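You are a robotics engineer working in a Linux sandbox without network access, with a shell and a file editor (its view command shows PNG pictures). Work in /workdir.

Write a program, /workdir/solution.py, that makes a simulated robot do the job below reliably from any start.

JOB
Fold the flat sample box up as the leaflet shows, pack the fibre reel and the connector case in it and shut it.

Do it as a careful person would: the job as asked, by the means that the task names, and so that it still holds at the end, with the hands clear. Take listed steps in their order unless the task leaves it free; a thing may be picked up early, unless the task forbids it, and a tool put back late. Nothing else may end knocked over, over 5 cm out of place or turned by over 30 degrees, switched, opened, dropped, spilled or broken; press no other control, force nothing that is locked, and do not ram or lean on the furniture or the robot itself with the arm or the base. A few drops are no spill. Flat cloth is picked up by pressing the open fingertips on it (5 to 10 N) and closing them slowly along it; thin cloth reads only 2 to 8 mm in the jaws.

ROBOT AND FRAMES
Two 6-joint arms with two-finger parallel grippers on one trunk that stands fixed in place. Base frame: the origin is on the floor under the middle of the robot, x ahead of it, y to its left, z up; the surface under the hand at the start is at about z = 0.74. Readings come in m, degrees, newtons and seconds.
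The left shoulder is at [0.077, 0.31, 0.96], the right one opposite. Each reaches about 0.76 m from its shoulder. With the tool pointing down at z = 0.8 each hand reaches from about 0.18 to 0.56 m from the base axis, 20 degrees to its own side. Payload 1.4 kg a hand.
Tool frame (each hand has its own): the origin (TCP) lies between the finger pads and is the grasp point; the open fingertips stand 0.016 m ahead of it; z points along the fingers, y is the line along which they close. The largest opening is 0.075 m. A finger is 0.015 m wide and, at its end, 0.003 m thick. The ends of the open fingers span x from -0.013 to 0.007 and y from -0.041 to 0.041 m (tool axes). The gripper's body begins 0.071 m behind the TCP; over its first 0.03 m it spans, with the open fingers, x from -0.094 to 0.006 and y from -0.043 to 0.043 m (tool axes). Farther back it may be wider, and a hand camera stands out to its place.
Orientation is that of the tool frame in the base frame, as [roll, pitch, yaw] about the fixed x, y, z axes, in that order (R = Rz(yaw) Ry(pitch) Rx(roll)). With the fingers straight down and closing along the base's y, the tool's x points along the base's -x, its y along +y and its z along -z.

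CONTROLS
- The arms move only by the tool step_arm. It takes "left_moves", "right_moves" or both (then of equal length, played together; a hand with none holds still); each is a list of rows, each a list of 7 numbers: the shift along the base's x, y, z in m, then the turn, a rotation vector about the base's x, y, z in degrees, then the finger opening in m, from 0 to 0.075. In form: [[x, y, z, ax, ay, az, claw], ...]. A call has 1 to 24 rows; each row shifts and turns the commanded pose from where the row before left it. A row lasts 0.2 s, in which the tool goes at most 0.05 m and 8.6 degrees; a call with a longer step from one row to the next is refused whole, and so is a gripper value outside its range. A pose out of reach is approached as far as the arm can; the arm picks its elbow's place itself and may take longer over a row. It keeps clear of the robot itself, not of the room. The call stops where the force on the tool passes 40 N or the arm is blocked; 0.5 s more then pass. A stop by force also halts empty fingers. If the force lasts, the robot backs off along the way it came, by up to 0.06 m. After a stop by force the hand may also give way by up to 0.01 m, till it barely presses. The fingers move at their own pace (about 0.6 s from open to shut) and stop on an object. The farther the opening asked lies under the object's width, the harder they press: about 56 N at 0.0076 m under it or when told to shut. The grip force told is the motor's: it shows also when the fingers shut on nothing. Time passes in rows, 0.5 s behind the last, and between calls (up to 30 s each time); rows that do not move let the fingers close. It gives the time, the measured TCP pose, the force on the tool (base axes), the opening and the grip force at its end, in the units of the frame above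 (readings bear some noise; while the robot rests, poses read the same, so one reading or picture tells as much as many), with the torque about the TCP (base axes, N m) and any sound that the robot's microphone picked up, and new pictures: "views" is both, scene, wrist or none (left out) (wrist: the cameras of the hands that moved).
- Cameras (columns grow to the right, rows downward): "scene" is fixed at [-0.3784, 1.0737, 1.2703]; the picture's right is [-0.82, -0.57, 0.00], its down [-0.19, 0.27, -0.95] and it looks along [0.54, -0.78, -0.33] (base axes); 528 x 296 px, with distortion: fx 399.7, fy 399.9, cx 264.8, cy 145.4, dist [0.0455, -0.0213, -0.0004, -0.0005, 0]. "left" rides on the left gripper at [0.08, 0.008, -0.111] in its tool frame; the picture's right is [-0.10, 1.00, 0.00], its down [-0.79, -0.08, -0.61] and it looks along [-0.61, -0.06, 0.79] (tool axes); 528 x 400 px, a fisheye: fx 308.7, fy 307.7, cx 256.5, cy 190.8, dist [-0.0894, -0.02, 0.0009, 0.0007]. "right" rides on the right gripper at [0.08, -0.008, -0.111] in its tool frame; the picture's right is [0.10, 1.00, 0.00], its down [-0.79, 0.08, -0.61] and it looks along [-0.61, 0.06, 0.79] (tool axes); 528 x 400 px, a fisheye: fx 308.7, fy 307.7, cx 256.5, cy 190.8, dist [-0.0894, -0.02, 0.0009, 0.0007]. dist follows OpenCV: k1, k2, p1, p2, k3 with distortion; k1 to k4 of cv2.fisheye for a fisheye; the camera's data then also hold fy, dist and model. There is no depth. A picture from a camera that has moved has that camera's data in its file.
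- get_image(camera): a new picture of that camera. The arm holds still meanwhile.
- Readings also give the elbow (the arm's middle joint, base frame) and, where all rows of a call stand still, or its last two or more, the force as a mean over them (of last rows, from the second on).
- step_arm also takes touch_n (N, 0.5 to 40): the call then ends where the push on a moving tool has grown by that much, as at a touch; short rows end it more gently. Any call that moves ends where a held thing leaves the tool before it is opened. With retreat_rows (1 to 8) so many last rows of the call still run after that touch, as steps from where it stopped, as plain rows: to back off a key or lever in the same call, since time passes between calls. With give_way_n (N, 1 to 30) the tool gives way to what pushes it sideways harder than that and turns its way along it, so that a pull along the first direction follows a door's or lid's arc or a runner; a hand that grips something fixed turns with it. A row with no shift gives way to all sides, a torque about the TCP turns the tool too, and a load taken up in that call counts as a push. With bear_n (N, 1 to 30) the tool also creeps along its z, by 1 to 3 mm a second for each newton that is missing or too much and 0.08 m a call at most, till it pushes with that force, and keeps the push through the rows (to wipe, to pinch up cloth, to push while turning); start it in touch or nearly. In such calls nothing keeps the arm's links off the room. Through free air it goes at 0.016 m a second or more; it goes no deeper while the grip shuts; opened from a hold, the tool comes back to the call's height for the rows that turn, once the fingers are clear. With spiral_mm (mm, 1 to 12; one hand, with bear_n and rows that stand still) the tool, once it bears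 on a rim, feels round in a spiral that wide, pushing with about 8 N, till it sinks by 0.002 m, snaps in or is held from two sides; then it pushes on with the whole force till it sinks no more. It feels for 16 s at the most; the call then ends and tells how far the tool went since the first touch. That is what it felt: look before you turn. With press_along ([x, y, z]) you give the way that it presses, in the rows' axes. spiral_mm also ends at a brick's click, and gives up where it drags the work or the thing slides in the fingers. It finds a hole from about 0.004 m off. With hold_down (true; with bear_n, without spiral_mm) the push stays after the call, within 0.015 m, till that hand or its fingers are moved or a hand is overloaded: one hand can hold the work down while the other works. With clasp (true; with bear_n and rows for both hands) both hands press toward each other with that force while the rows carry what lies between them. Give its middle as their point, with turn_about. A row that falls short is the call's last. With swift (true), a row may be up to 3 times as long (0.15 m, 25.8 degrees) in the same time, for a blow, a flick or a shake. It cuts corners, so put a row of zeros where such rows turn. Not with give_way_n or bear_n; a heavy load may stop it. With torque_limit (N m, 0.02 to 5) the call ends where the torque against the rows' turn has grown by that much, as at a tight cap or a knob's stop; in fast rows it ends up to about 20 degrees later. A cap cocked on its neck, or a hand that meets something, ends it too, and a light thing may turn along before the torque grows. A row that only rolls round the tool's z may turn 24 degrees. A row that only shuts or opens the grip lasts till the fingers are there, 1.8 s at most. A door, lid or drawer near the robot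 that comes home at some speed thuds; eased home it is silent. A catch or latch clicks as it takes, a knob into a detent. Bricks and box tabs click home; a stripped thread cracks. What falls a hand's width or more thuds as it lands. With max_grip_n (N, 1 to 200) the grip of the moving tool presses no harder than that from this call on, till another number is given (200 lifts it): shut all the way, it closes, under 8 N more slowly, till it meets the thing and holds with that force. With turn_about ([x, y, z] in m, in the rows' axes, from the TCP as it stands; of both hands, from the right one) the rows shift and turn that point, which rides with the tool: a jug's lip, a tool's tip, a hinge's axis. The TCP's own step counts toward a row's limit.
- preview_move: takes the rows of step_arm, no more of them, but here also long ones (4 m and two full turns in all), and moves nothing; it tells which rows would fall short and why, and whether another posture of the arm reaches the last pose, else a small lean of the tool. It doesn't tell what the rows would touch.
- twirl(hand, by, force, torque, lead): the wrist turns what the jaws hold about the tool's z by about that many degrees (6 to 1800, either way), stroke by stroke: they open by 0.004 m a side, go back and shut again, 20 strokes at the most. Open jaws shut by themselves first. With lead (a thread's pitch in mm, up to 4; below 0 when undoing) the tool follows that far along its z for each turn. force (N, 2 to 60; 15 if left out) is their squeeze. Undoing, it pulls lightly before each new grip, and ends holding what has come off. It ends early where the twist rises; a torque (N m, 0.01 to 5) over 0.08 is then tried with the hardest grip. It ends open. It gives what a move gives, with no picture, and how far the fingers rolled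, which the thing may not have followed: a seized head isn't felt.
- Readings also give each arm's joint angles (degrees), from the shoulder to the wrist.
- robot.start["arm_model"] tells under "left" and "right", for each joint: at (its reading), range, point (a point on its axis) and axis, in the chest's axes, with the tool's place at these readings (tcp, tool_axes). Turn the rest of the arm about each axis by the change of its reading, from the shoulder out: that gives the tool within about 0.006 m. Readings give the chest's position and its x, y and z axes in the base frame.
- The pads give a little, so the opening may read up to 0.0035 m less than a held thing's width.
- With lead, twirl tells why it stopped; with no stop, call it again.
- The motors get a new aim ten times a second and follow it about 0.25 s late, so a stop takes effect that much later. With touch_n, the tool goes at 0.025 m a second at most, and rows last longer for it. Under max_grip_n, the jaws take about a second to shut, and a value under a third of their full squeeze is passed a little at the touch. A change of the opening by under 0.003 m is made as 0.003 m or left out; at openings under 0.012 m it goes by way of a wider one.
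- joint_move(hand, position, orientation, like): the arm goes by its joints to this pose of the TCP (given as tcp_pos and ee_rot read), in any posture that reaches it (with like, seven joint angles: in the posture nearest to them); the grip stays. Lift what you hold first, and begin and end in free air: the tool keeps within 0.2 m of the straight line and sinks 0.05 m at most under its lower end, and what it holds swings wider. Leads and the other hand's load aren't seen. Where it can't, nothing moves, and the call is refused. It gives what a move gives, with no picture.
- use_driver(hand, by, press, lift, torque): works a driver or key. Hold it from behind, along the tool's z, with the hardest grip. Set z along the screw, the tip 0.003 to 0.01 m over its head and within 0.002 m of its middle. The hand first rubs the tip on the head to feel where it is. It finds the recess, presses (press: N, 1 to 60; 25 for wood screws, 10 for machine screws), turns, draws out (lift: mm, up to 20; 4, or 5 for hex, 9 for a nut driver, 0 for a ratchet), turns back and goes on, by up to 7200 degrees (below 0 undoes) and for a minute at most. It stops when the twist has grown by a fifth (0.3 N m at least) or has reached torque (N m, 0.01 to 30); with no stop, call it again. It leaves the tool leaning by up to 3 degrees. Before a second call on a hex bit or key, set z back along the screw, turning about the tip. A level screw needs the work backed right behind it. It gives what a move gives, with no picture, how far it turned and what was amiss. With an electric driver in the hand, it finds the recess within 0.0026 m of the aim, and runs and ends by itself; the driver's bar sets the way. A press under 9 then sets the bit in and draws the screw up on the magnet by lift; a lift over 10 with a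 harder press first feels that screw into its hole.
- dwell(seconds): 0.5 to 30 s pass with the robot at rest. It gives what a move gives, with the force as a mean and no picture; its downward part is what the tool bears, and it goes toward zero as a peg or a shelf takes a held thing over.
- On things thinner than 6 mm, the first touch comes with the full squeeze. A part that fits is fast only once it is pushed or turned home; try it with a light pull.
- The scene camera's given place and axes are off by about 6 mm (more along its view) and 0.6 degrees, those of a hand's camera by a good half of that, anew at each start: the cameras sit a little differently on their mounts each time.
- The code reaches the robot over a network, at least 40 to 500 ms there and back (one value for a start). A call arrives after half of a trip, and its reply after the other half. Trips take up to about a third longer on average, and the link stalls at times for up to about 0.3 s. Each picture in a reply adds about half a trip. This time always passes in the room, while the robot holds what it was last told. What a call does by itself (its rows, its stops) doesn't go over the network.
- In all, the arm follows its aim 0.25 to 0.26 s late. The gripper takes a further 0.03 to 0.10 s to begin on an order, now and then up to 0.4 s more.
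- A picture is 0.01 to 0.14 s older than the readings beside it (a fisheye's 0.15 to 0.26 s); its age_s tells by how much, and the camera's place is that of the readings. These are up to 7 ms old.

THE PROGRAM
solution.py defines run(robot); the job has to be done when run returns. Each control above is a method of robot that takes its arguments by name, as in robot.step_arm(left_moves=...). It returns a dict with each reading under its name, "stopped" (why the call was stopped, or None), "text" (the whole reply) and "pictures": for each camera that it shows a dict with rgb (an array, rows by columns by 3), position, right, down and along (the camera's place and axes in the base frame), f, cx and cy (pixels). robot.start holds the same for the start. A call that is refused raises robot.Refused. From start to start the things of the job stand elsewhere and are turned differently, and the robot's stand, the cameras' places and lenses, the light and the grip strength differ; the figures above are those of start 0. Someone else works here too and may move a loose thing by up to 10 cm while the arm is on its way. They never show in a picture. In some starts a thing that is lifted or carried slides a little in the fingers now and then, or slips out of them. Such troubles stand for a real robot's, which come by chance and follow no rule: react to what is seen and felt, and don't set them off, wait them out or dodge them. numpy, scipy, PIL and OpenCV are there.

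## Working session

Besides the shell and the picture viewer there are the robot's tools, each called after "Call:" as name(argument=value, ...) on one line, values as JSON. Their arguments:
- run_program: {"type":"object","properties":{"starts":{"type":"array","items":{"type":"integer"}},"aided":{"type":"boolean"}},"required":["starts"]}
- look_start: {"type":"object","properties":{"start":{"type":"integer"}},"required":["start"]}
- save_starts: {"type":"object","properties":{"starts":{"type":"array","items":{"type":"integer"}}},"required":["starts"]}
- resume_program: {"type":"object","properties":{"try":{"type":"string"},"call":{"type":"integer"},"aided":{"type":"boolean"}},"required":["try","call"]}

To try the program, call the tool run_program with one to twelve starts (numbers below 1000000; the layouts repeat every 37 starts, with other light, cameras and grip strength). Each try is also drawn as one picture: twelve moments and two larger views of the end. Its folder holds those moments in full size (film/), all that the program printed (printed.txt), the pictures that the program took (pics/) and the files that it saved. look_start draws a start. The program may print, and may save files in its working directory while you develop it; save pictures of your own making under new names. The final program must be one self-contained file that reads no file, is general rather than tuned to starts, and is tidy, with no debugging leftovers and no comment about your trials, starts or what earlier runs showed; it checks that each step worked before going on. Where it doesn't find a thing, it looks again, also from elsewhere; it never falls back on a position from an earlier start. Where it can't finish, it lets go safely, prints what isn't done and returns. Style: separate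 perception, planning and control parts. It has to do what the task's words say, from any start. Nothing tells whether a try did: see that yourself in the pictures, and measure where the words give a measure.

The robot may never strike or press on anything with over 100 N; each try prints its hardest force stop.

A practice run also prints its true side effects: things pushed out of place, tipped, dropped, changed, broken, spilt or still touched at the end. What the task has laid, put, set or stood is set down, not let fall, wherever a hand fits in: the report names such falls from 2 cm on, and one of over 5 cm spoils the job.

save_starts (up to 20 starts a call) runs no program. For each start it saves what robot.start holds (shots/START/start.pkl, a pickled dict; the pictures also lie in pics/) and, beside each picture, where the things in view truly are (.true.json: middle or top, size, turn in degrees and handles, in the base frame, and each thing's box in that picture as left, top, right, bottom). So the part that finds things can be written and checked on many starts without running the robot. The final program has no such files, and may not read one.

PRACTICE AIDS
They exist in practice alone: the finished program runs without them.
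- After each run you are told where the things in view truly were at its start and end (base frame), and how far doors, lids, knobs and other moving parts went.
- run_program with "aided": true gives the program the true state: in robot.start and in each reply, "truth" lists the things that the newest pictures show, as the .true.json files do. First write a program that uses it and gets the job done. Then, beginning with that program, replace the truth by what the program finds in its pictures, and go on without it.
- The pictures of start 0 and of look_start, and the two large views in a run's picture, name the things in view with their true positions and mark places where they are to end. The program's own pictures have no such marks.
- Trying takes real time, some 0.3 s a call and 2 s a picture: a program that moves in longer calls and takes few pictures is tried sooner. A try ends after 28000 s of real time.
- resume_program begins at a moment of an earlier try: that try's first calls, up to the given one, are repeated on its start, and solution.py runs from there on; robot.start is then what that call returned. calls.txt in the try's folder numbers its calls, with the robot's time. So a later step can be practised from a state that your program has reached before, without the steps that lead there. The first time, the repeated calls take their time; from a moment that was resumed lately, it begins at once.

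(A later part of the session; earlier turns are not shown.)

Call:
run_program(starts=[98,99,100,101,102,103,105,106,107,108,109,110])

```text
start 98: the program ran to its end; ended at 2160 s after 759 calls; force stops 0; side effects: none; picture: runs/101_start98/film.png
truly, at the start (base frame, m): flat sample box middle [0.335, 0.255, 0.741], turned 170.0 degrees; fibre reel middle [0.24, -0.115, 0.753], turned 58.0 degrees; flat sample box inside top [0.335, 0.254, 0.743], turned 170.0 degrees; connector case middle [0.459, -0.142, 0.752], turned -134.0 degrees; flat sample box front wall middle [0.352, 0.352, 0.741], turned to -0.0 degrees (shut 90.0, open 0.0); flat sample box wall top middle [0.357, 0.377, 0.741], turned to -0.0 degrees (shut 90.0, open 0.0); flat sample box left front ear middle [0.459, 0.335, 0.741], turned to -0.0 degrees (shut 90.0, open 0.0); flat sample box left side middle [0.442, 0.237, 0.741], turned to 0.0 degrees (shut 90.0, open 0.0); flat sample box inner wall middle [0.361, 0.401, 0.741], turned to 0.0 degrees (shut 90.0, open 0.0); flat sample box right front ear middle [0.246, 0.373, 0.741], turned to -0.0 degrees (shut 90.0, open 0.0); flat sample box right side middle [0.229, 0.274, 0.741], turned to 0.0 degrees (shut 90.0, open 0.0); flat sample box back wall middle [0.318, 0.159, 0.741], turned to -0.0 degrees (shut 90.0, open 0.0); flat sample box left back ear middle [0.425, 0.141, 0.741], turned to 0.0 degrees (shut 90.0, open 0.0); flat sample box right back ear middle [0.212, 0.178, 0.741], turned to 0.0 degrees (shut 90.0, open 0.0); flat sample box lid middle [0.302, 0.067, 0.741], turned to 0.0 degrees (shut 90.0, open 0.0); flat sample box left lid wing middle [0.399, 0.047, 0.741], turned to 0.0 degrees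 (shut 90.0, open 0.0)
truly, at the end (base frame, m): flat sample box middle [0.376, 0.055, 0.741], turned 180.0 degrees; fibre reel middle [0.375, 0.079, 0.756], turned -124.0 degrees; flat sample box inside top [0.376, 0.053, 0.743], turned 180.0 degrees; connector case middle [0.372, 0.021, 0.755], turned 0.0 degrees; flat sample box wall top middle [0.376, 0.128, 0.785], turned to 86.4 degrees (shut 90.0, open 0.0); flat sample box front wall middle [0.376, 0.131, 0.763], turned to 89.3 degrees (shut 90.0, open 0.0); flat sample box inner wall middle [0.376, 0.124, 0.764], turned to 92.6 degrees (shut 90.0, open 0.0); flat sample box lid flap middle [0.376, 0.12, 0.768], turned to 87.4 degrees (shut 90.0, open 0.0); flat sample box right side middle [0.29, 0.055, 0.763], turned to 91.7 degrees (shut 90.0, open 0.0); flat sample box right lid wing middle [0.296, 0.051, 0.769], turned to 98.2 degrees (shut 90.0, open 0.0); flat sample box lid middle [0.376, 0.048, 0.785], turned to 92.1 degrees (shut 90.0, open 0.0); flat sample box back wall middle [0.375, -0.023, 0.763], turned to 87.6 degrees (shut 90.0, open 0.0); flat sample box left lid wing middle [0.455, 0.05, 0.769], turned to 99.1 degrees (shut 90.0, open 0.0); flat sample box right back ear middle [0.314, -0.016, 0.762], turned to 95.1 degrees (shut 90.0, open 0.0); flat sample box left side middle [0.462, 0.054, 0.763], turned to 91.4 degrees (shut 90.0, open 0.0); flat sample box left back ear middle [0.437, -0.017, 0.762], turned to 95.0 degrees (shut 90.0, open 0.0)
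truly, parts that move: flat sample box front wall turns from 90 (shut) to 0 (open) degrees: -0 at the start, -0 to 90.7 on the way, 89.3 at the end; flat sample box wall top turns from 90 (shut) to 0 (open) degrees: -0 at the start, -0.1 to 97.7 on the way, 86.4 at the end; flat sample box left front ear turns from 90 (shut) to 0 (open) degrees: -0 at the start, -77.6 to 159.5 on the way, 89.6 at the end; flat sample box left side turns from 90 (shut) to 0 (open) degrees: 0 at the start, 0 to 160.3 on the way, 91.4 at the end; flat sample box inner wall turns from 90 (shut) to 0 (open) degrees: 0 at the start, 0 to 109.6 on the way, 92.6 at the end; flat sample box right front ear turns from 90 (shut) to 0 (open) degrees: -0 at the start, -78.6 to 166.2 on the way, 89.6 at the end; flat sample box right side turns from 90 (shut) to 0 (open) degrees: 0 at the start, 0 to 160.6 on the way, 91.7 at the end; flat sample box back wall turns from 90 (shut) to 0 (open) degrees: -0 at the start, -1.9 to 91 on the way, 87.6 at the end
Trouble in creasing a wing: the wing cannot be lifted.
The box is folded, packed and shut.

start 99: the program ran to its end; ended at 1902 s after 806 calls; force stops 1, the hardest at 40 N; side effects: none; picture: runs/101_start99/film.png
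truly, at the start (base frame, m): flat sample box middle [0.411, 0.151, 0.741], turned -173.0 degrees; fibre reel middle [0.456, -0.238, 0.753], turned 82.0 degrees; flat sample box inside top [0.411, 0.149, 0.743], turned -173.0 degrees; connector case middle [0.696, -0.118, 0.752], turned 100.0 degrees; flat sample box lid flap middle [0.445, -0.127, 0.741], turned to 0.0 degrees (shut 90.0, open 0.0); flat sample box right lid wing middle [0.337, -0.054, 0.741], turned to 0.0 degrees (shut 90.0, open 0.0); flat sample box lid middle [0.434, -0.039, 0.741], turned to 0.0 degrees (shut 90.0, open 0.0); flat sample box right side middle [0.303, 0.138, 0.741], turned to 0.0 degrees (shut 90.0, open 0.0); flat sample box right back ear middle [0.315, 0.041, 0.741], turned to 0.0 degrees (shut 90.0, open 0.0); flat sample box right front ear middle [0.291, 0.238, 0.741], turned to -0.0 degrees (shut 90.0, open 0.0); flat sample box left lid wing middle [0.532, -0.03, 0.741], turned to 0.0 degrees (shut 90.0, open 0.0); flat sample box back wall middle [0.422, 0.053, 0.741], turned to -0.0 degrees (shut 90.0, open 0.0); flat sample box front wall middle [0.399, 0.249, 0.741], turned to -0.0 degrees (shut 90.0, open 0.0); flat sample box wall top middle [0.396, 0.273, 0.741], turned to -0.0 degrees (shut 90.0, open 0.0); flat sample box inner wall middle [0.393, 0.298, 0.741], turned to 0.0 degrees (shut 90.0, open 0.0); flat sample box left back ear middle [0.529, 0.067, 0.741], turned to 0.0 degrees (shut 90.0, open 0.0)
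truly, at the end (base frame, m): flat sample box middle [0.39, 0.061, 0.741], turned -180.0 degrees; fibre reel middle [0.391, 0.09, 0.756], turned -67.0 degrees; flat sample box inside top [0.39, 0.059, 0.743], turned -180.0 degrees; connector case middle [0.388, 0.031, 0.755], turned 178.0 degrees; flat sample box wall top middle [0.39, 0.134, 0.785], turned to 87.9 degrees (shut 90.0, open 0.0); flat sample box front wall middle [0.39, 0.138, 0.763], turned to 89.3 degrees (shut 90.0, open 0.0); flat sample box inner wall middle [0.39, 0.13, 0.764], turned to 91.1 degrees (shut 90.0, open 0.0); flat sample box lid flap middle [0.39, 0.126, 0.764], turned to 85.9 degrees (shut 90.0, open 0.0); flat sample box lid middle [0.39, 0.054, 0.783], turned to 93.7 degrees (shut 90.0, open 0.0); flat sample box right side middle [0.305, 0.061, 0.763], turned to 91.8 degrees (shut 90.0, open 0.0); flat sample box right lid wing middle [0.311, 0.056, 0.767], turned to 97.6 degrees (shut 90.0, open 0.0); flat sample box left lid wing middle [0.47, 0.056, 0.767], turned to 97.1 degrees (shut 90.0, open 0.0); flat sample box left side middle [0.476, 0.061, 0.763], turned to 91.8 degrees (shut 90.0, open 0.0); flat sample box right back ear middle [0.329, -0.011, 0.762], turned to 93.7 degrees (shut 90.0, open 0.0); flat sample box back wall middle [0.39, -0.017, 0.763], turned to 87.5 degrees (shut 90.0, open 0.0); flat sample box left back ear middle [0.452, -0.011, 0.762], turned to 93.7 degrees (shut 90.0, open 0.0)
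truly, parts that move: flat sample box lid flap turns from 90 (shut) to 0 (open) degrees: 0 at the start, 0 to 131.8 on the way, 85.9 at the end; flat sample box right lid wing turns from 90 (shut) to 0 (open) degrees: 0 at the start, 0 to 172 on the way, 97.6 at the end; flat sample box lid turns from 90 (shut) to 0 (open) degrees: 0 at the start, 0 to 93.7 on the way, 93.7 at the end; flat sample box right side turns from 90 (shut) to 0 (open) degrees: 0 at the start, 0 to 159.9 on the way, 91.8 at the end; flat sample box right back ear turns from 90 (shut) to 0 (open) degrees: 0 at the start, -76 to 166.9 on the way, 93.7 at the end; flat sample box right front ear turns from 90 (shut) to 0 (open) degrees: -0 at the start, -76 to 158 on the way, 89.6 at the end; flat sample box left lid wing turns from 90 (shut) to 0 (open) degrees: 0 at the start, 0 to 171.8 on the way, 97.1 at the end; flat sample box back wall turns from 90 (shut) to 0 (open) degrees: -0 at the start, -3.1 to 90.8 on the way, 87.5 at the end
The box is folded, packed and shut.

start 100: the program ran to its end; ended at 1731 s after 672 calls; force stops 0; side effects: none; picture: runs/101_start100/film.png
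truly, at the start (base frame, m): flat sample box middle [0.425, 0.158, 0.741], turned -18.0 degrees; fibre reel middle [0.513, -0.081, 0.753], turned 13.0 degrees; flat sample box inside top [0.426, 0.16, 0.743], turned -18.0 degrees; connector case middle [0.365, -0.26, 0.752], turned -80.0 degrees; flat sample box left lid wing middle [0.393, 0.373, 0.741], turned to 0.0 degrees (shut 90.0, open 0.0); flat sample box left back ear middle [0.353, 0.284, 0.741], turned to 0.0 degrees (shut 90.0, open 0.0); flat sample box lid flap middle [0.513, 0.424, 0.741], turned to 0.0 degrees (shut 90.0, open 0.0); flat sample box lid middle [0.485, 0.34, 0.741], turned to 0.0 degrees (shut 90.0, open 0.0); flat sample box left side middle [0.323, 0.192, 0.741], turned to 0.0 degrees (shut 90.0, open 0.0); flat sample box back wall middle [0.456, 0.251, 0.741], turned to -0.0 degrees (shut 90.0, open 0.0); flat sample box right lid wing middle [0.579, 0.312, 0.741], turned to 0.0 degrees (shut 90.0, open 0.0); flat sample box left front ear middle [0.292, 0.096, 0.741], turned to -0.0 degrees (shut 90.0, open 0.0); flat sample box right back ear middle [0.558, 0.217, 0.741], turned to 0.0 degrees (shut 90.0, open 0.0)
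truly, at the end (base frame, m): flat sample box inside top [0.382, -0.047, 0.743], turned -1.0 degrees; flat sample box wall top middle [0.381, -0.122, 0.785], turned to 88.9 degrees (shut 90.0, open 0.0); flat sample box front wall middle [0.38, -0.125, 0.763], turned to 89.3 degrees (shut 90.0, open 0.0); flat sample box inner wall middle [0.381, -0.118, 0.763], turned to 90.1 degrees (shut 90.0, open 0.0); flat sample box lid flap middle [0.381, -0.114, 0.768], turned to 86.6 degrees (shut 90.0, open 0.0); flat sample box left side middle [0.296, -0.046, 0.763], turned to 91.1 degrees (shut 90.0, open 0.0); flat sample box left lid wing middle [0.302, -0.042, 0.768], turned to 97.2 degrees (shut 90.0, open 0.0); flat sample box lid middle [0.382, -0.041, 0.785], turned to 92.8 degrees (shut 90.0, open 0.0); flat sample box back wall middle [0.384, 0.029, 0.763], turned to 87.1 degrees (shut 90.0, open 0.0); flat sample box right side middle [0.468, -0.051, 0.763], turned to 91.6 degrees (shut 90.0, open 0.0)
truly, parts that move: flat sample box left lid wing turns from 90 (shut) to 0 (open) degrees: 0 at the start, 0 to 172 on the way, 97.2 at the end; flat sample box left back ear turns from 90 (shut) to 0 (open) degrees: 0 at the start, -77 to 168.2 on the way, 90.3 at the end; flat sample box lid flap turns from 90 (shut) to 0 (open) degrees: 0 at the start, 0 to 128.4 on the way, 86.6 at the end; flat sample box lid turns from 90 (shut) to 0 (open) degrees: 0 at the start, 0 to 92.8 on the way, 92.8 at the end; flat sample box left side turns from 90 (shut) to 0 (open) degrees: 0 at the start, 0 to 160.2 on the way, 91.1 at the end; flat sample box back wall turns from 90 (shut) to 0 (open) degrees: -0 at the start, -3.1 to 90.8 on the way, 87.1 at the end;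 flat sample box right lid wing turns from 90 (shut) to 0 (open) degrees: 0 at the start, 0 to 172 on the way, 97.4 at the end; flat sample box left front ear turns from 90 (shut) to 0 (open) degrees: -0 at the start, -77 to 159.8 on the way, 89.6 at the end
The box is folded, packed and shut.

start 101: the program ran to its end; ended at 1805 s after 689 calls; force stops 0; side effects: none; picture: runs/101_start101/film.png
truly, at the start (base frame, m): flat sample box middle [0.492, 0.12, 0.741], turned 164.0 degrees; fibre reel middle [0.541, -0.219, 0.753], turned -1.0 degrees; flat sample box inside top [0.492, 0.119, 0.743], turned 164.0 degrees; connector case middle [0.453, -0.264, 0.752], turned 116.0 degrees; flat sample box right front ear middle [0.415, 0.246, 0.741], turned to -0.0 degrees (shut 90.0, open 0.0); flat sample box right side middle [0.388, 0.15, 0.741], turned to 0.0 degrees (shut 90.0, open 0.0); flat sample box inner wall middle [0.532, 0.263, 0.741], turned to 0.0 degrees (shut 90.0, open 0.0); flat sample box wall top middle [0.525, 0.239, 0.741], turned to -0.0 degrees (shut 90.0, open 0.0); flat sample box front wall middle [0.519, 0.215, 0.741], turned to -0.0 degrees (shut 90.0, open 0.0)
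truly, at the end (base frame, m): flat sample box middle [0.419, -0.017, 0.741], turned 180.0 degrees; fibre reel middle [0.418, 0.004, 0.756], turned 30.0 degrees; flat sample box inside top [0.419, -0.019, 0.743], turned 180.0 degrees; connector case middle [0.414, -0.052, 0.755], turned -180.0 degrees; flat sample box right back ear middle [0.357, -0.089, 0.762], turned to 92.6 degrees (shut 90.0, open 0.0); flat sample box back wall middle [0.419, -0.095, 0.763], turned to 87.4 degrees (shut 90.0, open 0.0); flat sample box left back ear middle [0.48, -0.089, 0.762], turned to 92.7 degrees (shut 90.0, open 0.0); flat sample box wall top middle [0.419, 0.056, 0.785], turned to 87.2 degrees (shut 90.0, open 0.0); flat sample box front wall middle [0.419, 0.06, 0.763], turned to 89.3 degrees (shut 90.0, open 0.0); flat sample box inner wall middle [0.419, 0.053, 0.764], turned to 91.8 degrees (shut 90.0, open 0.0); flat sample box right lid wing middle [0.339, -0.021, 0.767], turned to 98.0 degrees (shut 90.0, open 0.0); flat sample box lid flap middle [0.419, 0.048, 0.766], turned to 86.3 degrees (shut 90.0, open 0.0); flat sample box lid middle [0.419, -0.024, 0.784], turned to 93.3 degrees (shut 90.0, open 0.0); flat sample box right side middle [0.333, -0.017, 0.763], turned to 91.3 degrees (shut 90.0, open 0.0); flat sample box left lid wing middle [0.499, -0.022, 0.767], turned to 97.1 degrees (shut 90.0, open 0.0); flat sample box left side middle [0.505, -0.017, 0.763], turned to 91.6 degrees (shut 90.0, open 0.0)
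truly, parts that move: flat sample box right front ear turns from 90 (shut) to 0 (open) degrees: -0 at the start, -72.8 to 160.3 on the way, 89.6 at the end; flat sample box right side turns from 90 (shut) to 0 (open) degrees: 0 at the start, 0 to 158.9 on the way, 91.3 at the end; flat sample box inner wall turns from 90 (shut) to 0 (open) degrees: 0 at the start, 0 to 108.1 on the way, 91.8 at the end; flat sample box wall top turns from 90 (shut) to 0 (open) degrees: -0 at the start, -0.1 to 97.4 on the way, 87.2 at the end; flat sample box front wall turns from 90 (shut) to 0 (open) degrees: -0 at the start, -0.9 to 90.6 on the way, 89.3 at the end; flat sample box lid flap turns from 90 (shut) to 0 (open) degrees: 0 at the start, 0 to 127.6 on the way, 86.3 at the end; flat sample box right lid wing turns from 90 (shut) to 0 (open) degrees: 0 at the start, 0 to 172 on the way, 98 at the end; flat sample box lid turns from 90 (shut) to 0 (open) degrees: 0 at the start, 0 to 93.3 on the way, 93.3 at the end
The box is folded, packed and shut.

start 102: the program ran to its end; ended at 2151 s after 739 calls; force stops 0; side effects: none; picture: runs/101_start102/film.png
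truly, at the start (base frame, m): flat sample box middle [0.359, 0.308, 0.741], turned -162.0 degrees; fibre reel middle [0.371, -0.067, 0.753], turned 42.0 degrees; flat sample box inside top [0.36, 0.306, 0.743], turned -162.0 degrees; connector case middle [0.491, -0.211, 0.752], turned -175.0 degrees; flat sample box right side middle [0.256, 0.275, 0.741], turned to 0.0 degrees (shut 90.0, open 0.0); flat sample box front wall middle [0.329, 0.402, 0.741], turned to -0.0 degrees (shut 90.0, open 0.0); flat sample box right front ear middle [0.226, 0.371, 0.741], turned to -0.0 degrees (shut 90.0, open 0.0); flat sample box wall top middle [0.322, 0.425, 0.741], turned to -0.0 degrees (shut 90.0, open 0.0); flat sample box inner wall middle [0.315, 0.449, 0.741], turned to 0.0 degrees (shut 90.0, open 0.0); flat sample box back wall middle [0.389, 0.214, 0.741], turned to -0.0 degrees (shut 90.0, open 0.0); flat sample box right back ear middle [0.286, 0.182, 0.741], turned to 0.0 degrees (shut 90.0, open 0.0); flat sample box left side middle [0.462, 0.341, 0.741], turned to 0.0 degrees (shut 90.0, open 0.0); flat sample box left front ear middle [0.432, 0.436, 0.741], turned to -0.0 degrees (shut 90.0, open 0.0); flat sample box left back ear middle [0.491, 0.247, 0.741], turned to 0.0 degrees (shut 90.0, open 0.0); flat sample box lid middle [0.417, 0.126, 0.741], turned to 0.0 degrees (shut 90.0, open 0.0); flat sample box right lid wing middle [0.324, 0.093, 0.741], turned to 0.0 degrees (shut 90.0, open 0.0)
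truly, at the end (base frame, m): flat sample box middle [0.374, 0.046, 0.741], turned 179.0 degrees; fibre reel middle [0.376, 0.079, 0.756], turned -169.0 degrees; flat sample box inside top [0.374, 0.044, 0.743], turned 179.0 degrees; connector case middle [0.371, 0.014, 0.755], turned -2.0 degrees; flat sample box wall top middle [0.375, 0.119, 0.785], turned to 87.7 degrees (shut 90.0, open 0.0); flat sample box front wall middle [0.375, 0.123, 0.763], turned to 89.3 degrees (shut 90.0, open 0.0); flat sample box inner wall middle [0.375, 0.116, 0.764], turned to 91.4 degrees (shut 90.0, open 0.0); flat sample box lid flap middle [0.375, 0.111, 0.765], turned to 86.4 degrees (shut 90.0, open 0.0); flat sample box right side middle [0.288, 0.047, 0.763], turned to 91.8 degrees (shut 90.0, open 0.0); flat sample box right lid wing middle [0.294, 0.043, 0.767], turned to 96.4 degrees (shut 90.0, open 0.0); flat sample box lid middle [0.374, 0.039, 0.783], turned to 93.3 degrees (shut 90.0, open 0.0); flat sample box back wall middle [0.373, -0.032, 0.763], turned to 87.8 degrees (shut 90.0, open 0.0); flat sample box right back ear middle [0.311, -0.024, 0.762], turned to 96.3 degrees (shut 90.0, open 0.0); flat sample box left lid wing middle [0.454, 0.041, 0.767], turned to 96.9 degrees (shut 90.0, open 0.0); flat sample box left side middle [0.46, 0.045, 0.763], turned to 91.7 degrees (shut 90.0, open 0.0); flat sample box left back ear middle [0.434, -0.026, 0.762], turned to 95.1 degrees (shut 90.0, open 0.0)
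truly, parts that move: flat sample box right side turns from 90 (shut) to 0 (open) degrees: 0 at the start, 0 to 160.1 on the way, 91.8 at the end; flat sample box front wall turns from 90 (shut) to 0 (open) degrees: -0 at the start, -0 to 90.7 on the way, 89.3 at the end; flat sample box right front ear turns from 90 (shut) to 0 (open) degrees: -0 at the start, -76.9 to 161.1 on the way, 89.6 at the end; flat sample box wall top turns from 90 (shut) to 0 (open) degrees: -0 at the start, -0.1 to 96.6 on the way, 87.7 at the end; flat sample box inner wall turns from 90 (shut) to 0 (open) degrees: 0 at the start, 0 to 109.8 on the way, 91.4 at the end; flat sample box back wall turns from 90 (shut) to 0 (open) degrees: -0 at the start, -2 to 90.9 on the way, 87.8 at the end; flat sample box right back ear turns from 90 (shut) to 0 (open) degrees: 0 at the start, -76.8 to 171.7 on the way, 96.3 at the end; flat sample box left side turns from 90 (shut) to 0 (open) degrees: 0 at the start, 0 to 160.5 on the way, 91.7 at the end
The box is folded, packed and shut.

start 103: the program ran to its end; ended at 1899 s after 696 calls; force stops 1, the hardest at 40 N; side effects: none; picture: runs/101_start103/film.png
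truly, at the start (base frame, m): flat sample box middle [0.492, 0.23, 0.741], turned -167.0 degrees; fibre reel middle [0.617, -0.111, 0.753], turned 107.0 degrees; flat sample box inside top [0.493, 0.228, 0.743], turned -167.0 degrees; connector case middle [0.399, -0.234, 0.752], turned -100.0 degrees; flat sample box right lid wing middle [0.441, 0.018, 0.741], turned to 0.0 degrees (shut 90.0, open 0.0); flat sample box right back ear middle [0.41, 0.11, 0.741], turned to 0.0 degrees (shut 90.0, open 0.0); flat sample box right front ear middle [0.364, 0.303, 0.741], turned to -0.0 degrees (shut 90.0, open 0.0); flat sample box lid flap middle [0.556, -0.043, 0.741], turned to 0.0 degrees (shut 90.0, open 0.0); flat sample box lid middle [0.536, 0.043, 0.741], turned to 0.0 degrees (shut 90.0, open 0.0); flat sample box inner wall middle [0.459, 0.373, 0.741], turned to 0.0 degrees (shut 90.0, open 0.0); flat sample box wall top middle [0.464, 0.349, 0.741], turned to -0.0 degrees (shut 90.0, open 0.0); flat sample box front wall middle [0.47, 0.325, 0.741], turned to -0.0 degrees (shut 90.0, open 0.0); flat sample box back wall middle [0.515, 0.134, 0.741], turned to -0.0 degrees (shut 90.0, open 0.0); flat sample box right side middle [0.387, 0.205, 0.741], turned to 0.0 degrees (shut 90.0, open 0.0); flat sample box left lid wing middle [0.632, 0.063, 0.741], turned to 0.0 degrees (shut 90.0, open 0.0); flat sample box left front ear middle [0.575, 0.352, 0.741], turned to -0.0 degrees (shut 90.0, open 0.0)
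truly, at the end (base frame, m): flat sample box middle [0.397, -0.012, 0.741], turned 179.0 degrees; fibre reel middle [0.396, 0.013, 0.756], turned -43.0 degrees; flat sample box right back ear middle [0.334, -0.083, 0.762], turned to 92.8 degrees (shut 90.0, open 0.0); flat sample box back wall middle [0.396, -0.089, 0.763], turned to 87.5 degrees (shut 90.0, open 0.0); flat sample box wall top middle [0.398, 0.062, 0.785], turned to 90.1 degrees (shut 90.0, open 0.0); flat sample box left back ear middle [0.458, -0.085, 0.763], turned to 91.6 degrees (shut 90.0, open 0.0); flat sample box front wall middle [0.398, 0.065, 0.763], turned to 89.3 degrees (shut 90.0, open 0.0); flat sample box inner wall middle [0.398, 0.058, 0.763], turned to 89.0 degrees (shut 90.0, open 0.0); flat sample box lid flap middle [0.398, 0.054, 0.762], turned to 85.1 degrees (shut 90.0, open 0.0); flat sample box right lid wing middle [0.317, -0.015, 0.766], turned to 96.6 degrees (shut 90.0, open 0.0); flat sample box lid middle [0.397, -0.018, 0.782], turned to 94.5 degrees (shut 90.0, open 0.0); flat sample box right side middle [0.311, -0.011, 0.763], turned to 91.7 degrees (shut 90.0, open 0.0); flat sample box left lid wing middle [0.477, -0.017, 0.766], turned to 97.8 degrees (shut 90.0, open 0.0); flat sample box left side middle [0.483, -0.013, 0.763], turned to 90.2 degrees (shut 90.0, open 0.0)
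truly, parts that move: flat sample box right lid wing turns from 90 (shut) to 0 (open) degrees: 0 at the start, -0.1 to 169.8 on the way, 96.6 at the end; flat sample box right back ear turns from 90 (shut) to 0 (open) degrees: 0 at the start, -75 to 171.9 on the way, 92.8 at the end; flat sample box right front ear turns from 90 (shut) to 0 (open) degrees: -0 at the start, -75 to 166.8 on the way, 89.6 at the end; flat sample box lid flap turns from 90 (shut) to 0 (open) degrees: 0 at the start, 0 to 122.8 on the way, 85.1 at the end; flat sample box lid turns from 90 (shut) to 0 (open) degrees: 0 at the start, 0 to 94.5 on the way, 94.5 at the end; flat sample box inner wall turns from 90 (shut) to 0 (open) degrees: 0 at the start, 0 to 109.7 on the way, 89 at the end; flat sample box wall top turns from 90 (shut) to 0 (open) degrees: -0 at the start, -0.1 to 98.3 on the way, 90.1 at the end; flat sample box front wall turns from 90 (shut) to 0 (open) degrees: -0 at the start, -0.6 to 90.6 on the way, 89.3 at the end
The box is folded, packed and shut.

start 105: the program ran to its end; ended at 1949 s after 766 calls; force stops 0; side effects: none; picture: runs/101_start105/film.png
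truly, at the start (base frame, m): flat sample box middle [0.422, 0.212, 0.741], turned 139.0 degrees; fibre reel middle [0.422, -0.097, 0.753], turned -85.0 degrees; flat sample box inside top [0.42, 0.21, 0.743], turned 139.0 degrees; connector case middle [0.536, -0.194, 0.752], turned -62.0 degrees; flat sample box right back ear middle [0.276, 0.209, 0.741], turned to 0.0 degrees (shut 90.0, open 0.0); flat sample box right side middle [0.34, 0.283, 0.741], turned to 0.0 degrees (shut 90.0, open 0.0); flat sample box back wall middle [0.357, 0.138, 0.741], turned to -0.0 degrees (shut 90.0, open 0.0); flat sample box right lid wing middle [0.22, 0.13, 0.741], turned to 0.0 degrees (shut 90.0, open 0.0); flat sample box lid middle [0.296, 0.068, 0.741], turned to 0.0 degrees (shut 90.0, open 0.0); flat sample box right front ear middle [0.406, 0.358, 0.741], turned to -0.0 degrees (shut 90.0, open 0.0); flat sample box front wall middle [0.486, 0.286, 0.741], turned to -0.0 degrees (shut 90.0, open 0.0); flat sample box left back ear middle [0.439, 0.067, 0.741], turned to 0.0 degrees (shut 90.0, open 0.0); flat sample box left side middle [0.503, 0.141, 0.741], turned to 0.0 degrees (shut 90.0, open 0.0); flat sample box wall top middle [0.503, 0.304, 0.741], turned to -0.0 degrees (shut 90.0, open 0.0); flat sample box inner wall middle [0.519, 0.323, 0.741], turned to 0.0 degrees (shut 90.0, open 0.0); flat sample box left lid wing middle [0.368, 0.001, 0.741], turned to 0.0 degrees (shut 90.0, open 0.0)
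truly, at the end (base frame, m): flat sample box middle [0.392, 0.052, 0.741], turned 180.0 degrees; fibre reel middle [0.356, 0.05, 0.756], turned 63.0 degrees; flat sample box inside top [0.392, 0.051, 0.743], turned 180.0 degrees; connector case middle [0.427, 0.054, 0.755], turned -89.0 degrees; flat sample box wall top middle [0.392, 0.126, 0.785], turned to 86.9 degrees (shut 90.0, open 0.0); flat sample box front wall middle [0.392, 0.129, 0.763], turned to 89.3 degrees (shut 90.0, open 0.0); flat sample box lid flap middle [0.392, 0.118, 0.772], turned to 88.3 degrees (shut 90.0, open 0.0); flat sample box inner wall middle [0.392, 0.122, 0.764], turned to 92.1 degrees (shut 90.0, open 0.0); flat sample box right lid wing middle [0.312, 0.049, 0.771], turned to 97.1 degrees (shut 90.0, open 0.0); flat sample box right side middle [0.306, 0.053, 0.763], turned to 91.8 degrees (shut 90.0, open 0.0); flat sample box lid middle [0.392, 0.045, 0.787], turned to 90.8 degrees (shut 90.0, open 0.0); flat sample box back wall middle [0.392, -0.025, 0.763], turned to 87.2 degrees (shut 90.0, open 0.0); flat sample box left lid wing middle [0.472, 0.048, 0.771], turned to 97.5 degrees (shut 90.0, open 0.0); flat sample box right back ear middle [0.33, -0.019, 0.762], turned to 93.3 degrees (shut 90.0, open 0.0); flat sample box left side middle [0.478, 0.052, 0.763], turned to 90.1 degrees (shut 90.0, open 0.0); flat sample box left back ear middle [0.454, -0.02, 0.763], turned to 92.3 degrees (shut 90.0, open 0.0)
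truly, parts that move: flat sample box right back ear turns from 90 (shut) to 0 (open) degrees: 0 at the start, -75.8 to 172 on the way, 93.3 at the end; flat sample box right side turns from 90 (shut) to 0 (open) degrees: 0 at the start, 0 to 159.8 on the way, 91.8 at the end; flat sample box back wall turns from 90 (shut) to 0 (open) degrees: -0 at the start, -2.2 to 91.1 on the way, 87.2 at the end; flat sample box right lid wing turns from 90 (shut) to 0 (open) degrees: 0 at the start, 0 to 171.6 on the way, 97.1 at the end; flat sample box lid turns from 90 (shut) to 0 (open) degrees: 0 at the start, 0 to 91.6 on the way, 90.8 at the end; flat sample box right front ear turns from 90 (shut) to 0 (open) degrees: -0 at the start, -75.8 to 161.2 on the way, 89.6 at the end; flat sample box front wall turns from 90 (shut) to 0 (open) degrees: -0 at the start, -0.5 to 90.7 on the way, 89.3 at the end; flat sample box left back ear turns from 90 (shut) to 0 (open) degrees: 0 at the start, -77.7 to 167.8 on the way, 92.3 at the end
The box is folded, packed and shut.

start 106: the program ran to its end; ended at 1799 s after 658 calls; force stops 0; side effects: none; picture: runs/101_start106/film.png
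truly, at the start (base frame, m): flat sample box middle [0.498, 0.097, 0.741], turned -15.0 degrees; fibre reel middle [0.401, -0.155, 0.753], turned 34.0 degrees; flat sample box inside top [0.499, 0.099, 0.743], turned -15.0 degrees; connector case middle [0.526, -0.125, 0.752], turned 148.0 degrees; flat sample box inner wall middle [0.461, -0.046, 0.741], turned to 0.0 degrees (shut 90.0, open 0.0); flat sample box wall top middle [0.467, -0.022, 0.741], turned to -0.0 degrees (shut 90.0, open 0.0); flat sample box left front ear middle [0.368, 0.027, 0.741], turned to -0.0 degrees (shut 90.0, open 0.0); flat sample box front wall middle [0.473, 0.002, 0.741], turned to -0.0 degrees (shut 90.0, open 0.0); flat sample box right front ear middle [0.577, -0.027, 0.741], turned to -0.0 degrees (shut 90.0, open 0.0); flat sample box left lid wing middle [0.452, 0.31, 0.741], turned to 0.0 degrees (shut 90.0, open 0.0); flat sample box left side middle [0.394, 0.124, 0.741], turned to 0.0 degrees (shut 90.0, open 0.0); flat sample box left back ear middle [0.419, 0.219, 0.741], turned to 0.0 degrees (shut 90.0, open 0.0); flat sample box right side middle [0.603, 0.07, 0.741], turned to 0.0 degrees (shut 90.0, open 0.0); flat sample box lid flap middle [0.569, 0.368, 0.741], turned to 0.0 degrees (shut 90.0, open 0.0); flat sample box lid middle [0.547, 0.282, 0.741], turned to 0.0 degrees (shut 90.0, open 0.0); flat sample box back wall middle [0.523, 0.192, 0.741], turned to -0.0 degrees (shut 90.0, open 0.0)
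truly, at the end (base frame, m): flat sample box inside top [0.417, -0.04, 0.743], turned 0.0 degrees; flat sample box wall top middle [0.418, -0.115, 0.785], turned to 85.7 degrees (shut 90.0, open 0.0); flat sample box front wall middle [0.418, -0.118, 0.763], turned to 89.3 degrees (shut 90.0, open 0.0); flat sample box inner wall middle [0.418, -0.111, 0.764], turned to 93.3 degrees (shut 90.0, open 0.0); flat sample box left side middle [0.332, -0.041, 0.763], turned to 91.7 degrees (shut 90.0, open 0.0); flat sample box left lid wing middle [0.337, -0.037, 0.766], turned to 95.8 degrees (shut 90.0, open 0.0); flat sample box lid middle [0.417, -0.035, 0.783], turned to 93.8 degrees (shut 90.0, open 0.0); flat sample box back wall middle [0.417, 0.036, 0.763], turned to 87.7 degrees (shut 90.0, open 0.0); flat sample box right side middle [0.503, -0.041, 0.763], turned to 91.3 degrees (shut 90.0, open 0.0)
truly, parts that move: flat sample box inner wall turns from 90 (shut) to 0 (open) degrees: 0 at the start, 0 to 109.3 on the way, 93.3 at the end; flat sample box wall top turns from 90 (shut) to 0 (open) degrees: -0 at the start, -0.1 to 97.7 on the way, 85.7 at the end; flat sample box left front ear turns from 90 (shut) to 0 (open) degrees: -0 at the start, -76 to 159.9 on the way, 89.6 at the end; flat sample box front wall turns from 90 (shut) to 0 (open) degrees: -0 at the start, -0.7 to 90.6 on the way, 89.3 at the end; flat sample box right front ear turns from 90 (shut) to 0 (open) degrees: -0 at the start, -77.3 to 157.3 on the way, 89.6 at the end; flat sample box left lid wing turns from 90 (shut) to 0 (open) degrees: 0 at the start, -1.3 to 168.6 on the way, 95.8 at the end; flat sample box left side turns from 90 (shut) to 0 (open) degrees: 0 at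 the start, 0 to 159.8 on the way, 91.7 at the end; flat sample box left back ear turns from 90 (shut) to 0 (open) degrees: 0 at the start, -76 to 172 on the way, 94.9 at the end
The box is folded, packed and shut.

start 107: the program ran to its end; ended at 1847 s after 704 calls; force stops 2, the hardest at 40 N; side effects: none; picture: runs/101_start107/film.png
truly, at the start (base frame, m): flat sample box middle [0.489, 0.216, 0.741], turned 166.0 degrees; fibre reel middle [0.286, -0.113, 0.753], turned -110.0 degrees; flat sample box inside top [0.488, 0.215, 0.743], turned 166.0 degrees; connector case middle [0.377, -0.113, 0.752], turned 109.0 degrees; flat sample box right front ear middle [0.408, 0.339, 0.741], turned to -0.0 degrees (shut 90.0, open 0.0); flat sample box right side middle [0.384, 0.242, 0.741], turned to 0.0 degrees (shut 90.0, open 0.0); flat sample box inner wall middle [0.524, 0.36, 0.741], turned to 0.0 degrees (shut 90.0, open 0.0); flat sample box wall top middle [0.518, 0.336, 0.741], turned to -0.0 degrees (shut 90.0, open 0.0); flat sample box front wall middle [0.512, 0.312, 0.741], turned to -0.0 degrees (shut 90.0, open 0.0)
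truly, at the end (base frame, m): flat sample box middle [0.378, 0.051, 0.741], turned -180.0 degrees; fibre reel middle [0.34, 0.046, 0.756], turned 41.0 degrees; flat sample box inside top [0.378, 0.049, 0.743], turned -180.0 degrees; connector case middle [0.411, 0.055, 0.755], turned 90.0 degrees; flat sample box wall top middle [0.378, 0.125, 0.785], turned to 88.2 degrees (shut 90.0, open 0.0); flat sample box front wall middle [0.378, 0.128, 0.763], turned to 89.3 degrees (shut 90.0, open 0.0); flat sample box inner wall middle [0.378, 0.121, 0.764], turned to 90.8 degrees (shut 90.0, open 0.0); flat sample box lid flap middle [0.378, 0.116, 0.761], turned to 84.4 degrees (shut 90.0, open 0.0); flat sample box right side middle [0.292, 0.051, 0.763], turned to 91.5 degrees (shut 90.0, open 0.0); flat sample box right lid wing middle [0.298, 0.046, 0.765], turned to 97.5 degrees (shut 90.0, open 0.0); flat sample box lid middle [0.378, 0.044, 0.781], turned to 95.2 degrees (shut 90.0, open 0.0); flat sample box right back ear middle [0.317, -0.021, 0.762], turned to 92.1 degrees (shut 90.0, open 0.0); flat sample box back wall middle [0.379, -0.026, 0.763], turned to 87.4 degrees (shut 90.0, open 0.0); flat sample box left side middle [0.465, 0.052, 0.763], turned to 90.1 degrees (shut 90.0, open 0.0); flat sample box left lid wing middle [0.458, 0.047, 0.765], turned to 98.5 degrees (shut 90.0, open 0.0); flat sample box left back ear middle [0.441, -0.021, 0.763], turned to 91.4 degrees (shut 90.0, open 0.0)
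truly, parts that move: flat sample box right front ear turns from 90 (shut) to 0 (open) degrees: -0 at the start, -76.1 to 159.5 on the way, 89.6 at the end; flat sample box right side turns from 90 (shut) to 0 (open) degrees: 0 at the start, 0 to 159.9 on the way, 91.5 at the end; flat sample box inner wall turns from 90 (shut) to 0 (open) degrees: 0 at the start, 0 to 108.2 on the way, 90.8 at the end; flat sample box wall top turns from 90 (shut) to 0 (open) degrees: -0 at the start, -0.1 to 98 on the way, 88.2 at the end; flat sample box front wall turns from 90 (shut) to 0 (open) degrees: -0 at the start, -0.2 to 90.6 on the way, 89.3 at the end; flat sample box lid flap turns from 90 (shut) to 0 (open) degrees: 0 at the start, 0 to 124.4 on the way, 84.4 at the end; flat sample box back wall turns from 90 (shut) to 0 (open) degrees: -0 at the start, -2.1 to 90.9 on the way, 87.4 at the end; flat sample box right back ear turns from 90 (shut) to 0 (open) degrees: 0 at the start, -76 to 168 on the way, 92.1 at the end
The box is folded, packed and shut.

start 108: the program ran to its end; ended at 2014 s after 748 calls; force stops 0; side effects: none; picture: runs/101_start108/film.png
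truly, at the start (base frame, m): flat sample box middle [0.41, 0.316, 0.741], turned -163.0 degrees; fibre reel middle [0.37, -0.027, 0.753], turned 43.0 degrees; flat sample box inside top [0.411, 0.315, 0.743], turned -163.0 degrees; connector case middle [0.532, -0.052, 0.752], turned 70.0 degrees; flat sample box right side middle [0.307, 0.286, 0.741], turned to 0.0 degrees (shut 90.0, open 0.0); flat sample box right front ear middle [0.278, 0.382, 0.741], turned to -0.0 degrees (shut 90.0, open 0.0); flat sample box front wall middle [0.382, 0.411, 0.741], turned to -0.0 degrees (shut 90.0, open 0.0); flat sample box wall top middle [0.375, 0.435, 0.741], turned to -0.0 degrees (shut 90.0, open 0.0); flat sample box inner wall middle [0.368, 0.458, 0.741], turned to 0.0 degrees (shut 90.0, open 0.0); flat sample box right back ear middle [0.335, 0.192, 0.741], turned to 0.0 degrees (shut 90.0, open 0.0); flat sample box back wall middle [0.438, 0.222, 0.741], turned to -0.0 degrees (shut 90.0, open 0.0); flat sample box left front ear middle [0.485, 0.443, 0.741], turned to -0.0 degrees (shut 90.0, open 0.0); flat sample box left side middle [0.514, 0.347, 0.741], turned to 0.0 degrees (shut 90.0, open 0.0); flat sample box left back ear middle [0.542, 0.254, 0.741], turned to 0.0 degrees (shut 90.0, open 0.0); flat sample box right lid wing middle [0.371, 0.102, 0.741], turned to 0.0 degrees (shut 90.0, open 0.0); flat sample box lid middle [0.465, 0.133, 0.741], turned to 0.0 degrees (shut 90.0, open 0.0)
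truly, at the end (base frame, m): flat sample box middle [0.39, 0.051, 0.741], turned 180.0 degrees; fibre reel middle [0.352, 0.047, 0.756], turned -166.0 degrees; flat sample box inside top [0.39, 0.05, 0.743], turned 180.0 degrees; connector case middle [0.428, 0.047, 0.755], turned 90.0 degrees; flat sample box wall top middle [0.391, 0.125, 0.785], turned to 85.0 degrees (shut 90.0, open 0.0); flat sample box front wall middle [0.391, 0.128, 0.763], turned to 89.3 degrees (shut 90.0, open 0.0); flat sample box inner wall middle [0.391, 0.121, 0.764], turned to 94.0 degrees (shut 90.0, open 0.0); flat sample box lid flap middle [0.391, 0.117, 0.763], turned to 86.3 degrees (shut 90.0, open 0.0); flat sample box right side middle [0.305, 0.052, 0.763], turned to 91.7 degrees (shut 90.0, open 0.0); flat sample box right lid wing middle [0.311, 0.048, 0.766], turned to 98.5 degrees (shut 90.0, open 0.0); flat sample box lid middle [0.39, 0.045, 0.782], turned to 93.5 degrees (shut 90.0, open 0.0); flat sample box left lid wing middle [0.469, 0.047, 0.766], turned to 102.6 degrees (shut 90.0, open 0.0); flat sample box left side middle [0.477, 0.051, 0.763], turned to 90.1 degrees (shut 90.0, open 0.0); flat sample box back wall middle [0.39, -0.026, 0.763], turned to 88.1 degrees (shut 90.0, open 0.0); flat sample box right back ear middle [0.328, -0.018, 0.762], turned to 98.4 degrees (shut 90.0, open 0.0); flat sample box left back ear middle [0.452, -0.019, 0.763], turned to 96.8 degrees (shut 90.0, open 0.0)
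truly, parts that move: flat sample box right side turns from 90 (shut) to 0 (open) degrees: 0 at the start, 0 to 159.9 on the way, 91.7 at the end; flat sample box right front ear turns from 90 (shut) to 0 (open) degrees: -0 at the start, -76.1 to 157.1 on the way, 89.6 at the end; flat sample box front wall turns from 90 (shut) to 0 (open) degrees: -0 at the start, -0.9 to 90.7 on the way, 89.3 at the end; flat sample box wall top turns from 90 (shut) to 0 (open) degrees: -0 at the start, -0.2 to 98.1 on the way, 85 at the end; flat sample box inner wall turns from 90 (shut) to 0 (open) degrees: 0 at the start, 0 to 108.1 on the way, 94 at the end; flat sample box right back ear turns from 90 (shut) to 0 (open) degrees: 0 at the start, -76.1 to 172 on the way, 98.4 at the end; flat sample box back wall turns from 90 (shut) to 0 (open) degrees: -0 at the start, -2.2 to 91 on the way, 88.1 at the end; flat sample box left front ear turns from 90 (shut) to 0 (open) degrees: -0 at the start, -77.3 to 160.2 on the way, 89.5 at the end
The box is folded, packed and shut.

start 109: the program ran to its end; ended at 1890 s after 710 calls; force stops 2, the hardest at 42 N; side effects: none; picture: runs/101_start109/film.png
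truly, at the start (base frame, m): flat sample box middle [0.498, 0.102, 0.741], turned 39.0 degrees; fibre reel middle [0.425, -0.276, 0.753], turned 146.0 degrees; flat sample box inside top [0.497, 0.103, 0.743], turned 39.0 degrees; connector case middle [0.497, -0.159, 0.752], turned 32.0 degrees; flat sample box lid flap middle [0.323, 0.321, 0.741], turned to 0.0 degrees (shut 90.0, open 0.0); flat sample box right lid wing middle [0.454, 0.315, 0.741], turned to 0.0 degrees (shut 90.0, open 0.0); flat sample box left front ear middle [0.476, -0.044, 0.741], turned to -0.0 degrees (shut 90.0, open 0.0); flat sample box lid middle [0.379, 0.251, 0.741], turned to 0.0 degrees (shut 90.0, open 0.0); flat sample box left side middle [0.413, 0.034, 0.741], turned to 0.0 degrees (shut 90.0, open 0.0); flat sample box right back ear middle [0.521, 0.245, 0.741], turned to 0.0 degrees (shut 90.0, open 0.0); flat sample box left lid wing middle [0.3, 0.192, 0.741], turned to 0.0 degrees (shut 90.0, open 0.0); flat sample box inner wall middle [0.59, -0.014, 0.741], turned to 0.0 degrees (shut 90.0, open 0.0); flat sample box wall top middle [0.575, 0.006, 0.741], turned to -0.0 degrees (shut 90.0, open 0.0); flat sample box left back ear middle [0.353, 0.111, 0.741], turned to 0.0 degrees (shut 90.0, open 0.0); flat sample box front wall middle [0.559, 0.025, 0.741], turned to -0.0 degrees (shut 90.0, open 0.0); flat sample box back wall middle [0.437, 0.179, 0.741], turned to -0.0 degrees (shut 90.0, open 0.0)
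truly, at the end (base frame, m): flat sample box wall top middle [0.437, -0.114, 0.785], turned to 88.9 degrees (shut 90.0, open 0.0); flat sample box front wall middle [0.438, -0.118, 0.763], turned to 89.3 degrees (shut 90.0, open 0.0); flat sample box inner wall middle [0.435, -0.111, 0.763], turned to 90.1 degrees (shut 90.0, open 0.0); flat sample box lid flap middle [0.434, -0.107, 0.767], turned to 87.1 degrees (shut 90.0, open 0.0); flat sample box left side middle [0.332, -0.072, 0.763], turned to 91.8 degrees (shut 90.0, open 0.0); flat sample box left lid wing middle [0.335, -0.067, 0.768], turned to 92.1 degrees (shut 90.0, open 0.0); flat sample box lid middle [0.411, -0.039, 0.784], turned to 92.5 degrees (shut 90.0, open 0.0); flat sample box back wall middle [0.388, 0.029, 0.763], turned to 87.8 degrees (shut 90.0, open 0.0); flat sample box right lid wing middle [0.487, -0.015, 0.768], turned to 98.5 degrees (shut 90.0, open 0.0)
truly, parts that move: flat sample box lid flap turns from 90 (shut) to 0 (open) degrees: 0 at the start, 0 to 127.2 on the way, 87.1 at the end; flat sample box right lid wing turns from 90 (shut) to 0 (open) degrees: 0 at the start, 0 to 172 on the way, 98.5 at the end; flat sample box left front ear turns from 90 (shut) to 0 (open) degrees: -0 at the start, -77.2 to 170.9 on the way, 89.6 at the end; flat sample box lid turns from 90 (shut) to 0 (open) degrees: 0 at the start, 0 to 92.5 on the way, 92.5 at the end; flat sample box left side turns from 90 (shut) to 0 (open) degrees: 0 at the start, 0 to 160.2 on the way, 91.8 at the end; flat sample box right back ear turns from 90 (shut) to 0 (open) degrees: 0 at the start, -76.7 to 171.4 on the way, 95.6 at the end; flat sample box left lid wing turns from 90 (shut) to 0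 (open) degrees: 0 at the start, 0 to 163.3 on the way, 92.1 at the end; flat sample box inner wall turns from 90 (shut) to 0 (open) degrees: 0 at the start, 0 to 101.5 on the way, 90.1 at the end
The box is folded, packed and shut.

start 110: the program ran to its end; ended at 1654 s after 691 calls; force stops 1, the hardest at 40 N; side effects: none; picture: runs/101_start110/film.png
truly, at the start (base frame, m): flat sample box middle [0.47, 0.289, 0.741], turned -22.0 degrees; fibre reel middle [0.543, 0.03, 0.753], turned 101.0 degrees; flat sample box inside top [0.47, 0.291, 0.743], turned -22.0 degrees; connector case middle [0.455, -0.094, 0.752], turned 165.0 degrees; flat sample box left side middle [0.369, 0.33, 0.741], turned to 0.0 degrees (shut 90.0, open 0.0); flat sample box left front ear middle [0.332, 0.237, 0.741], turned to -0.0 degrees (shut 90.0, open 0.0); flat sample box left back ear middle [0.406, 0.42, 0.741], turned to 0.0 degrees (shut 90.0, open 0.0); flat sample box front wall middle [0.433, 0.198, 0.741], turned to -0.0 degrees (shut 90.0, open 0.0); flat sample box back wall middle [0.506, 0.38, 0.741], turned to -0.0 degrees (shut 90.0, open 0.0); flat sample box wall top middle [0.423, 0.175, 0.741], turned to -0.0 degrees (shut 90.0, open 0.0); flat sample box inner wall middle [0.414, 0.153, 0.741], turned to 0.0 degrees (shut 90.0, open 0.0); flat sample box left lid wing middle [0.451, 0.506, 0.741], turned to 0.0 degrees (shut 90.0, open 0.0); flat sample box lid middle [0.541, 0.467, 0.741], turned to 0.0 degrees (shut 90.0, open 0.0); flat sample box right side middle [0.57, 0.249, 0.741], turned to 0.0 degrees (shut 90.0, open 0.0); flat sample box right front ear middle [0.532, 0.156, 0.741], turned to -0.0 degrees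 (shut 90.0, open 0.0); flat sample box right back ear middle [0.606, 0.339, 0.741], turned to 0.0 degrees (shut 90.0, open 0.0)
truly, at the end (base frame, m): flat sample box inside top [0.418, -0.039, 0.743], turned 0.0 degrees; flat sample box wall top middle [0.417, -0.114, 0.785], turned to 88.9 degrees (shut 90.0, open 0.0); flat sample box front wall middle [0.417, -0.117, 0.763], turned to 89.3 degrees (shut 90.0, open 0.0); flat sample box inner wall middle [0.417, -0.11, 0.763], turned to 90.1 degrees (shut 90.0, open 0.0); flat sample box left side middle [0.331, -0.04, 0.763], turned to 91.1 degrees (shut 90.0, open 0.0); flat sample box left lid wing middle [0.337, -0.035, 0.765], turned to 94.7 degrees (shut 90.0, open 0.0); flat sample box lid middle [0.418, -0.034, 0.781], turned to 95.4 degrees (shut 90.0, open 0.0); flat sample box back wall middle [0.418, 0.037, 0.763], turned to 87.3 degrees (shut 90.0, open 0.0); flat sample box right side middle [0.503, -0.041, 0.763], turned to 91.8 degrees (shut 90.0, open 0.0)
truly, parts that move: flat sample box left side turns from 90 (shut) to 0 (open) degrees: 0 at the start, 0 to 161.2 on the way, 91.1 at the end; flat sample box left front ear turns from 90 (shut) to 0 (open) degrees: -0 at the start, -78.9 to 167 on the way, 89.6 at the end; flat sample box left back ear turns from 90 (shut) to 0 (open) degrees: 0 at the start, -78.9 to 170 on the way, 89.4 at the end; flat sample box front wall turns from 90 (shut) to 0 (open) degrees: -0 at the start, -0.4 to 90.6 on the way, 89.3 at the end; flat sample box back wall turns from 90 (shut) to 0 (open) degrees: -0 at the start, -3 to 90.7 on the way, 87.3 at the end; flat sample box wall top turns from 90 (shut) to 0 (open) degrees: -0 at the start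, -0.1 to 97.7 on the way, 88.9 at the end; flat sample box inner wall turns from 90 (shut) to 0 (open) degrees: 0 at the start, 0 to 109.4 on the way, 90.1 at the end; flat sample box left lid wing turns from 90 (shut) to 0 (open) degrees: 0 at the start, 0 to 168.2 on the way, 94.7 at the end
The box is folded, packed and shut.
```

```bash
cd /workdir && cmp solution.py old/bk/solution_100.py && echo same && wc -l solution.py && cat dev/ends.py && ls | head -50
```

```text
same
3335 solution.py
"""ends.py RUN: last picture before shutting and last picture of all, for each start -> /tmp/ends.png"""
import sys,glob,cv2,numpy as np
sys.path.insert(0,'/workdir/dev')
import common as c, sol
ims=[]
for run in sorted(glob.glob(f'/workdir/runs/{int(sys.argv[1]):03d}_start*'),key=lambda r:int(r.split('start')[1])):
    fs=sorted(glob.glob(run+'/pics/*.png'),key=lambda f:int(f.split('/')[-1].split('_')[0]));n=[int(f.split('/')[-1].split('_')[0]) for f in fs]
    i=max(k for k in range(len(n)-1) if n[k+1]-n[k]>18)
    cand=fs[i-2:i+1];best=max(cand,key=lambda f:(lambda p:min(p.yellow.sum(),p.blue.sum())*(1+.3*cand.index(f)))(sol.Picture(c.load(f))))
    for f in (best,fs[-1]):
        im=cv2.resize(cv2.imread(f),None,fx=.66,fy=.66,interpolation=cv2.INTER_AREA)
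        cv2.putText(im,run.split('_')[-1]+' '+f.split('/')[-1][:-4],(4,16),0,.5,(0,0,255),2);ims.append(im)
cv2.imwrite('/tmp/ends.png',c.grid(ims,6))
build.py
dev
final
final.py
old
pics
runs
shots
solution.py
src
start0
summ.py
```

```bash
cd /workdir && python3 dev/ends.py 101; python3 -c "
from PIL import Image
print(Image.open('/tmp/ends.png').size)"
```

```text
(2088, 1056)
```

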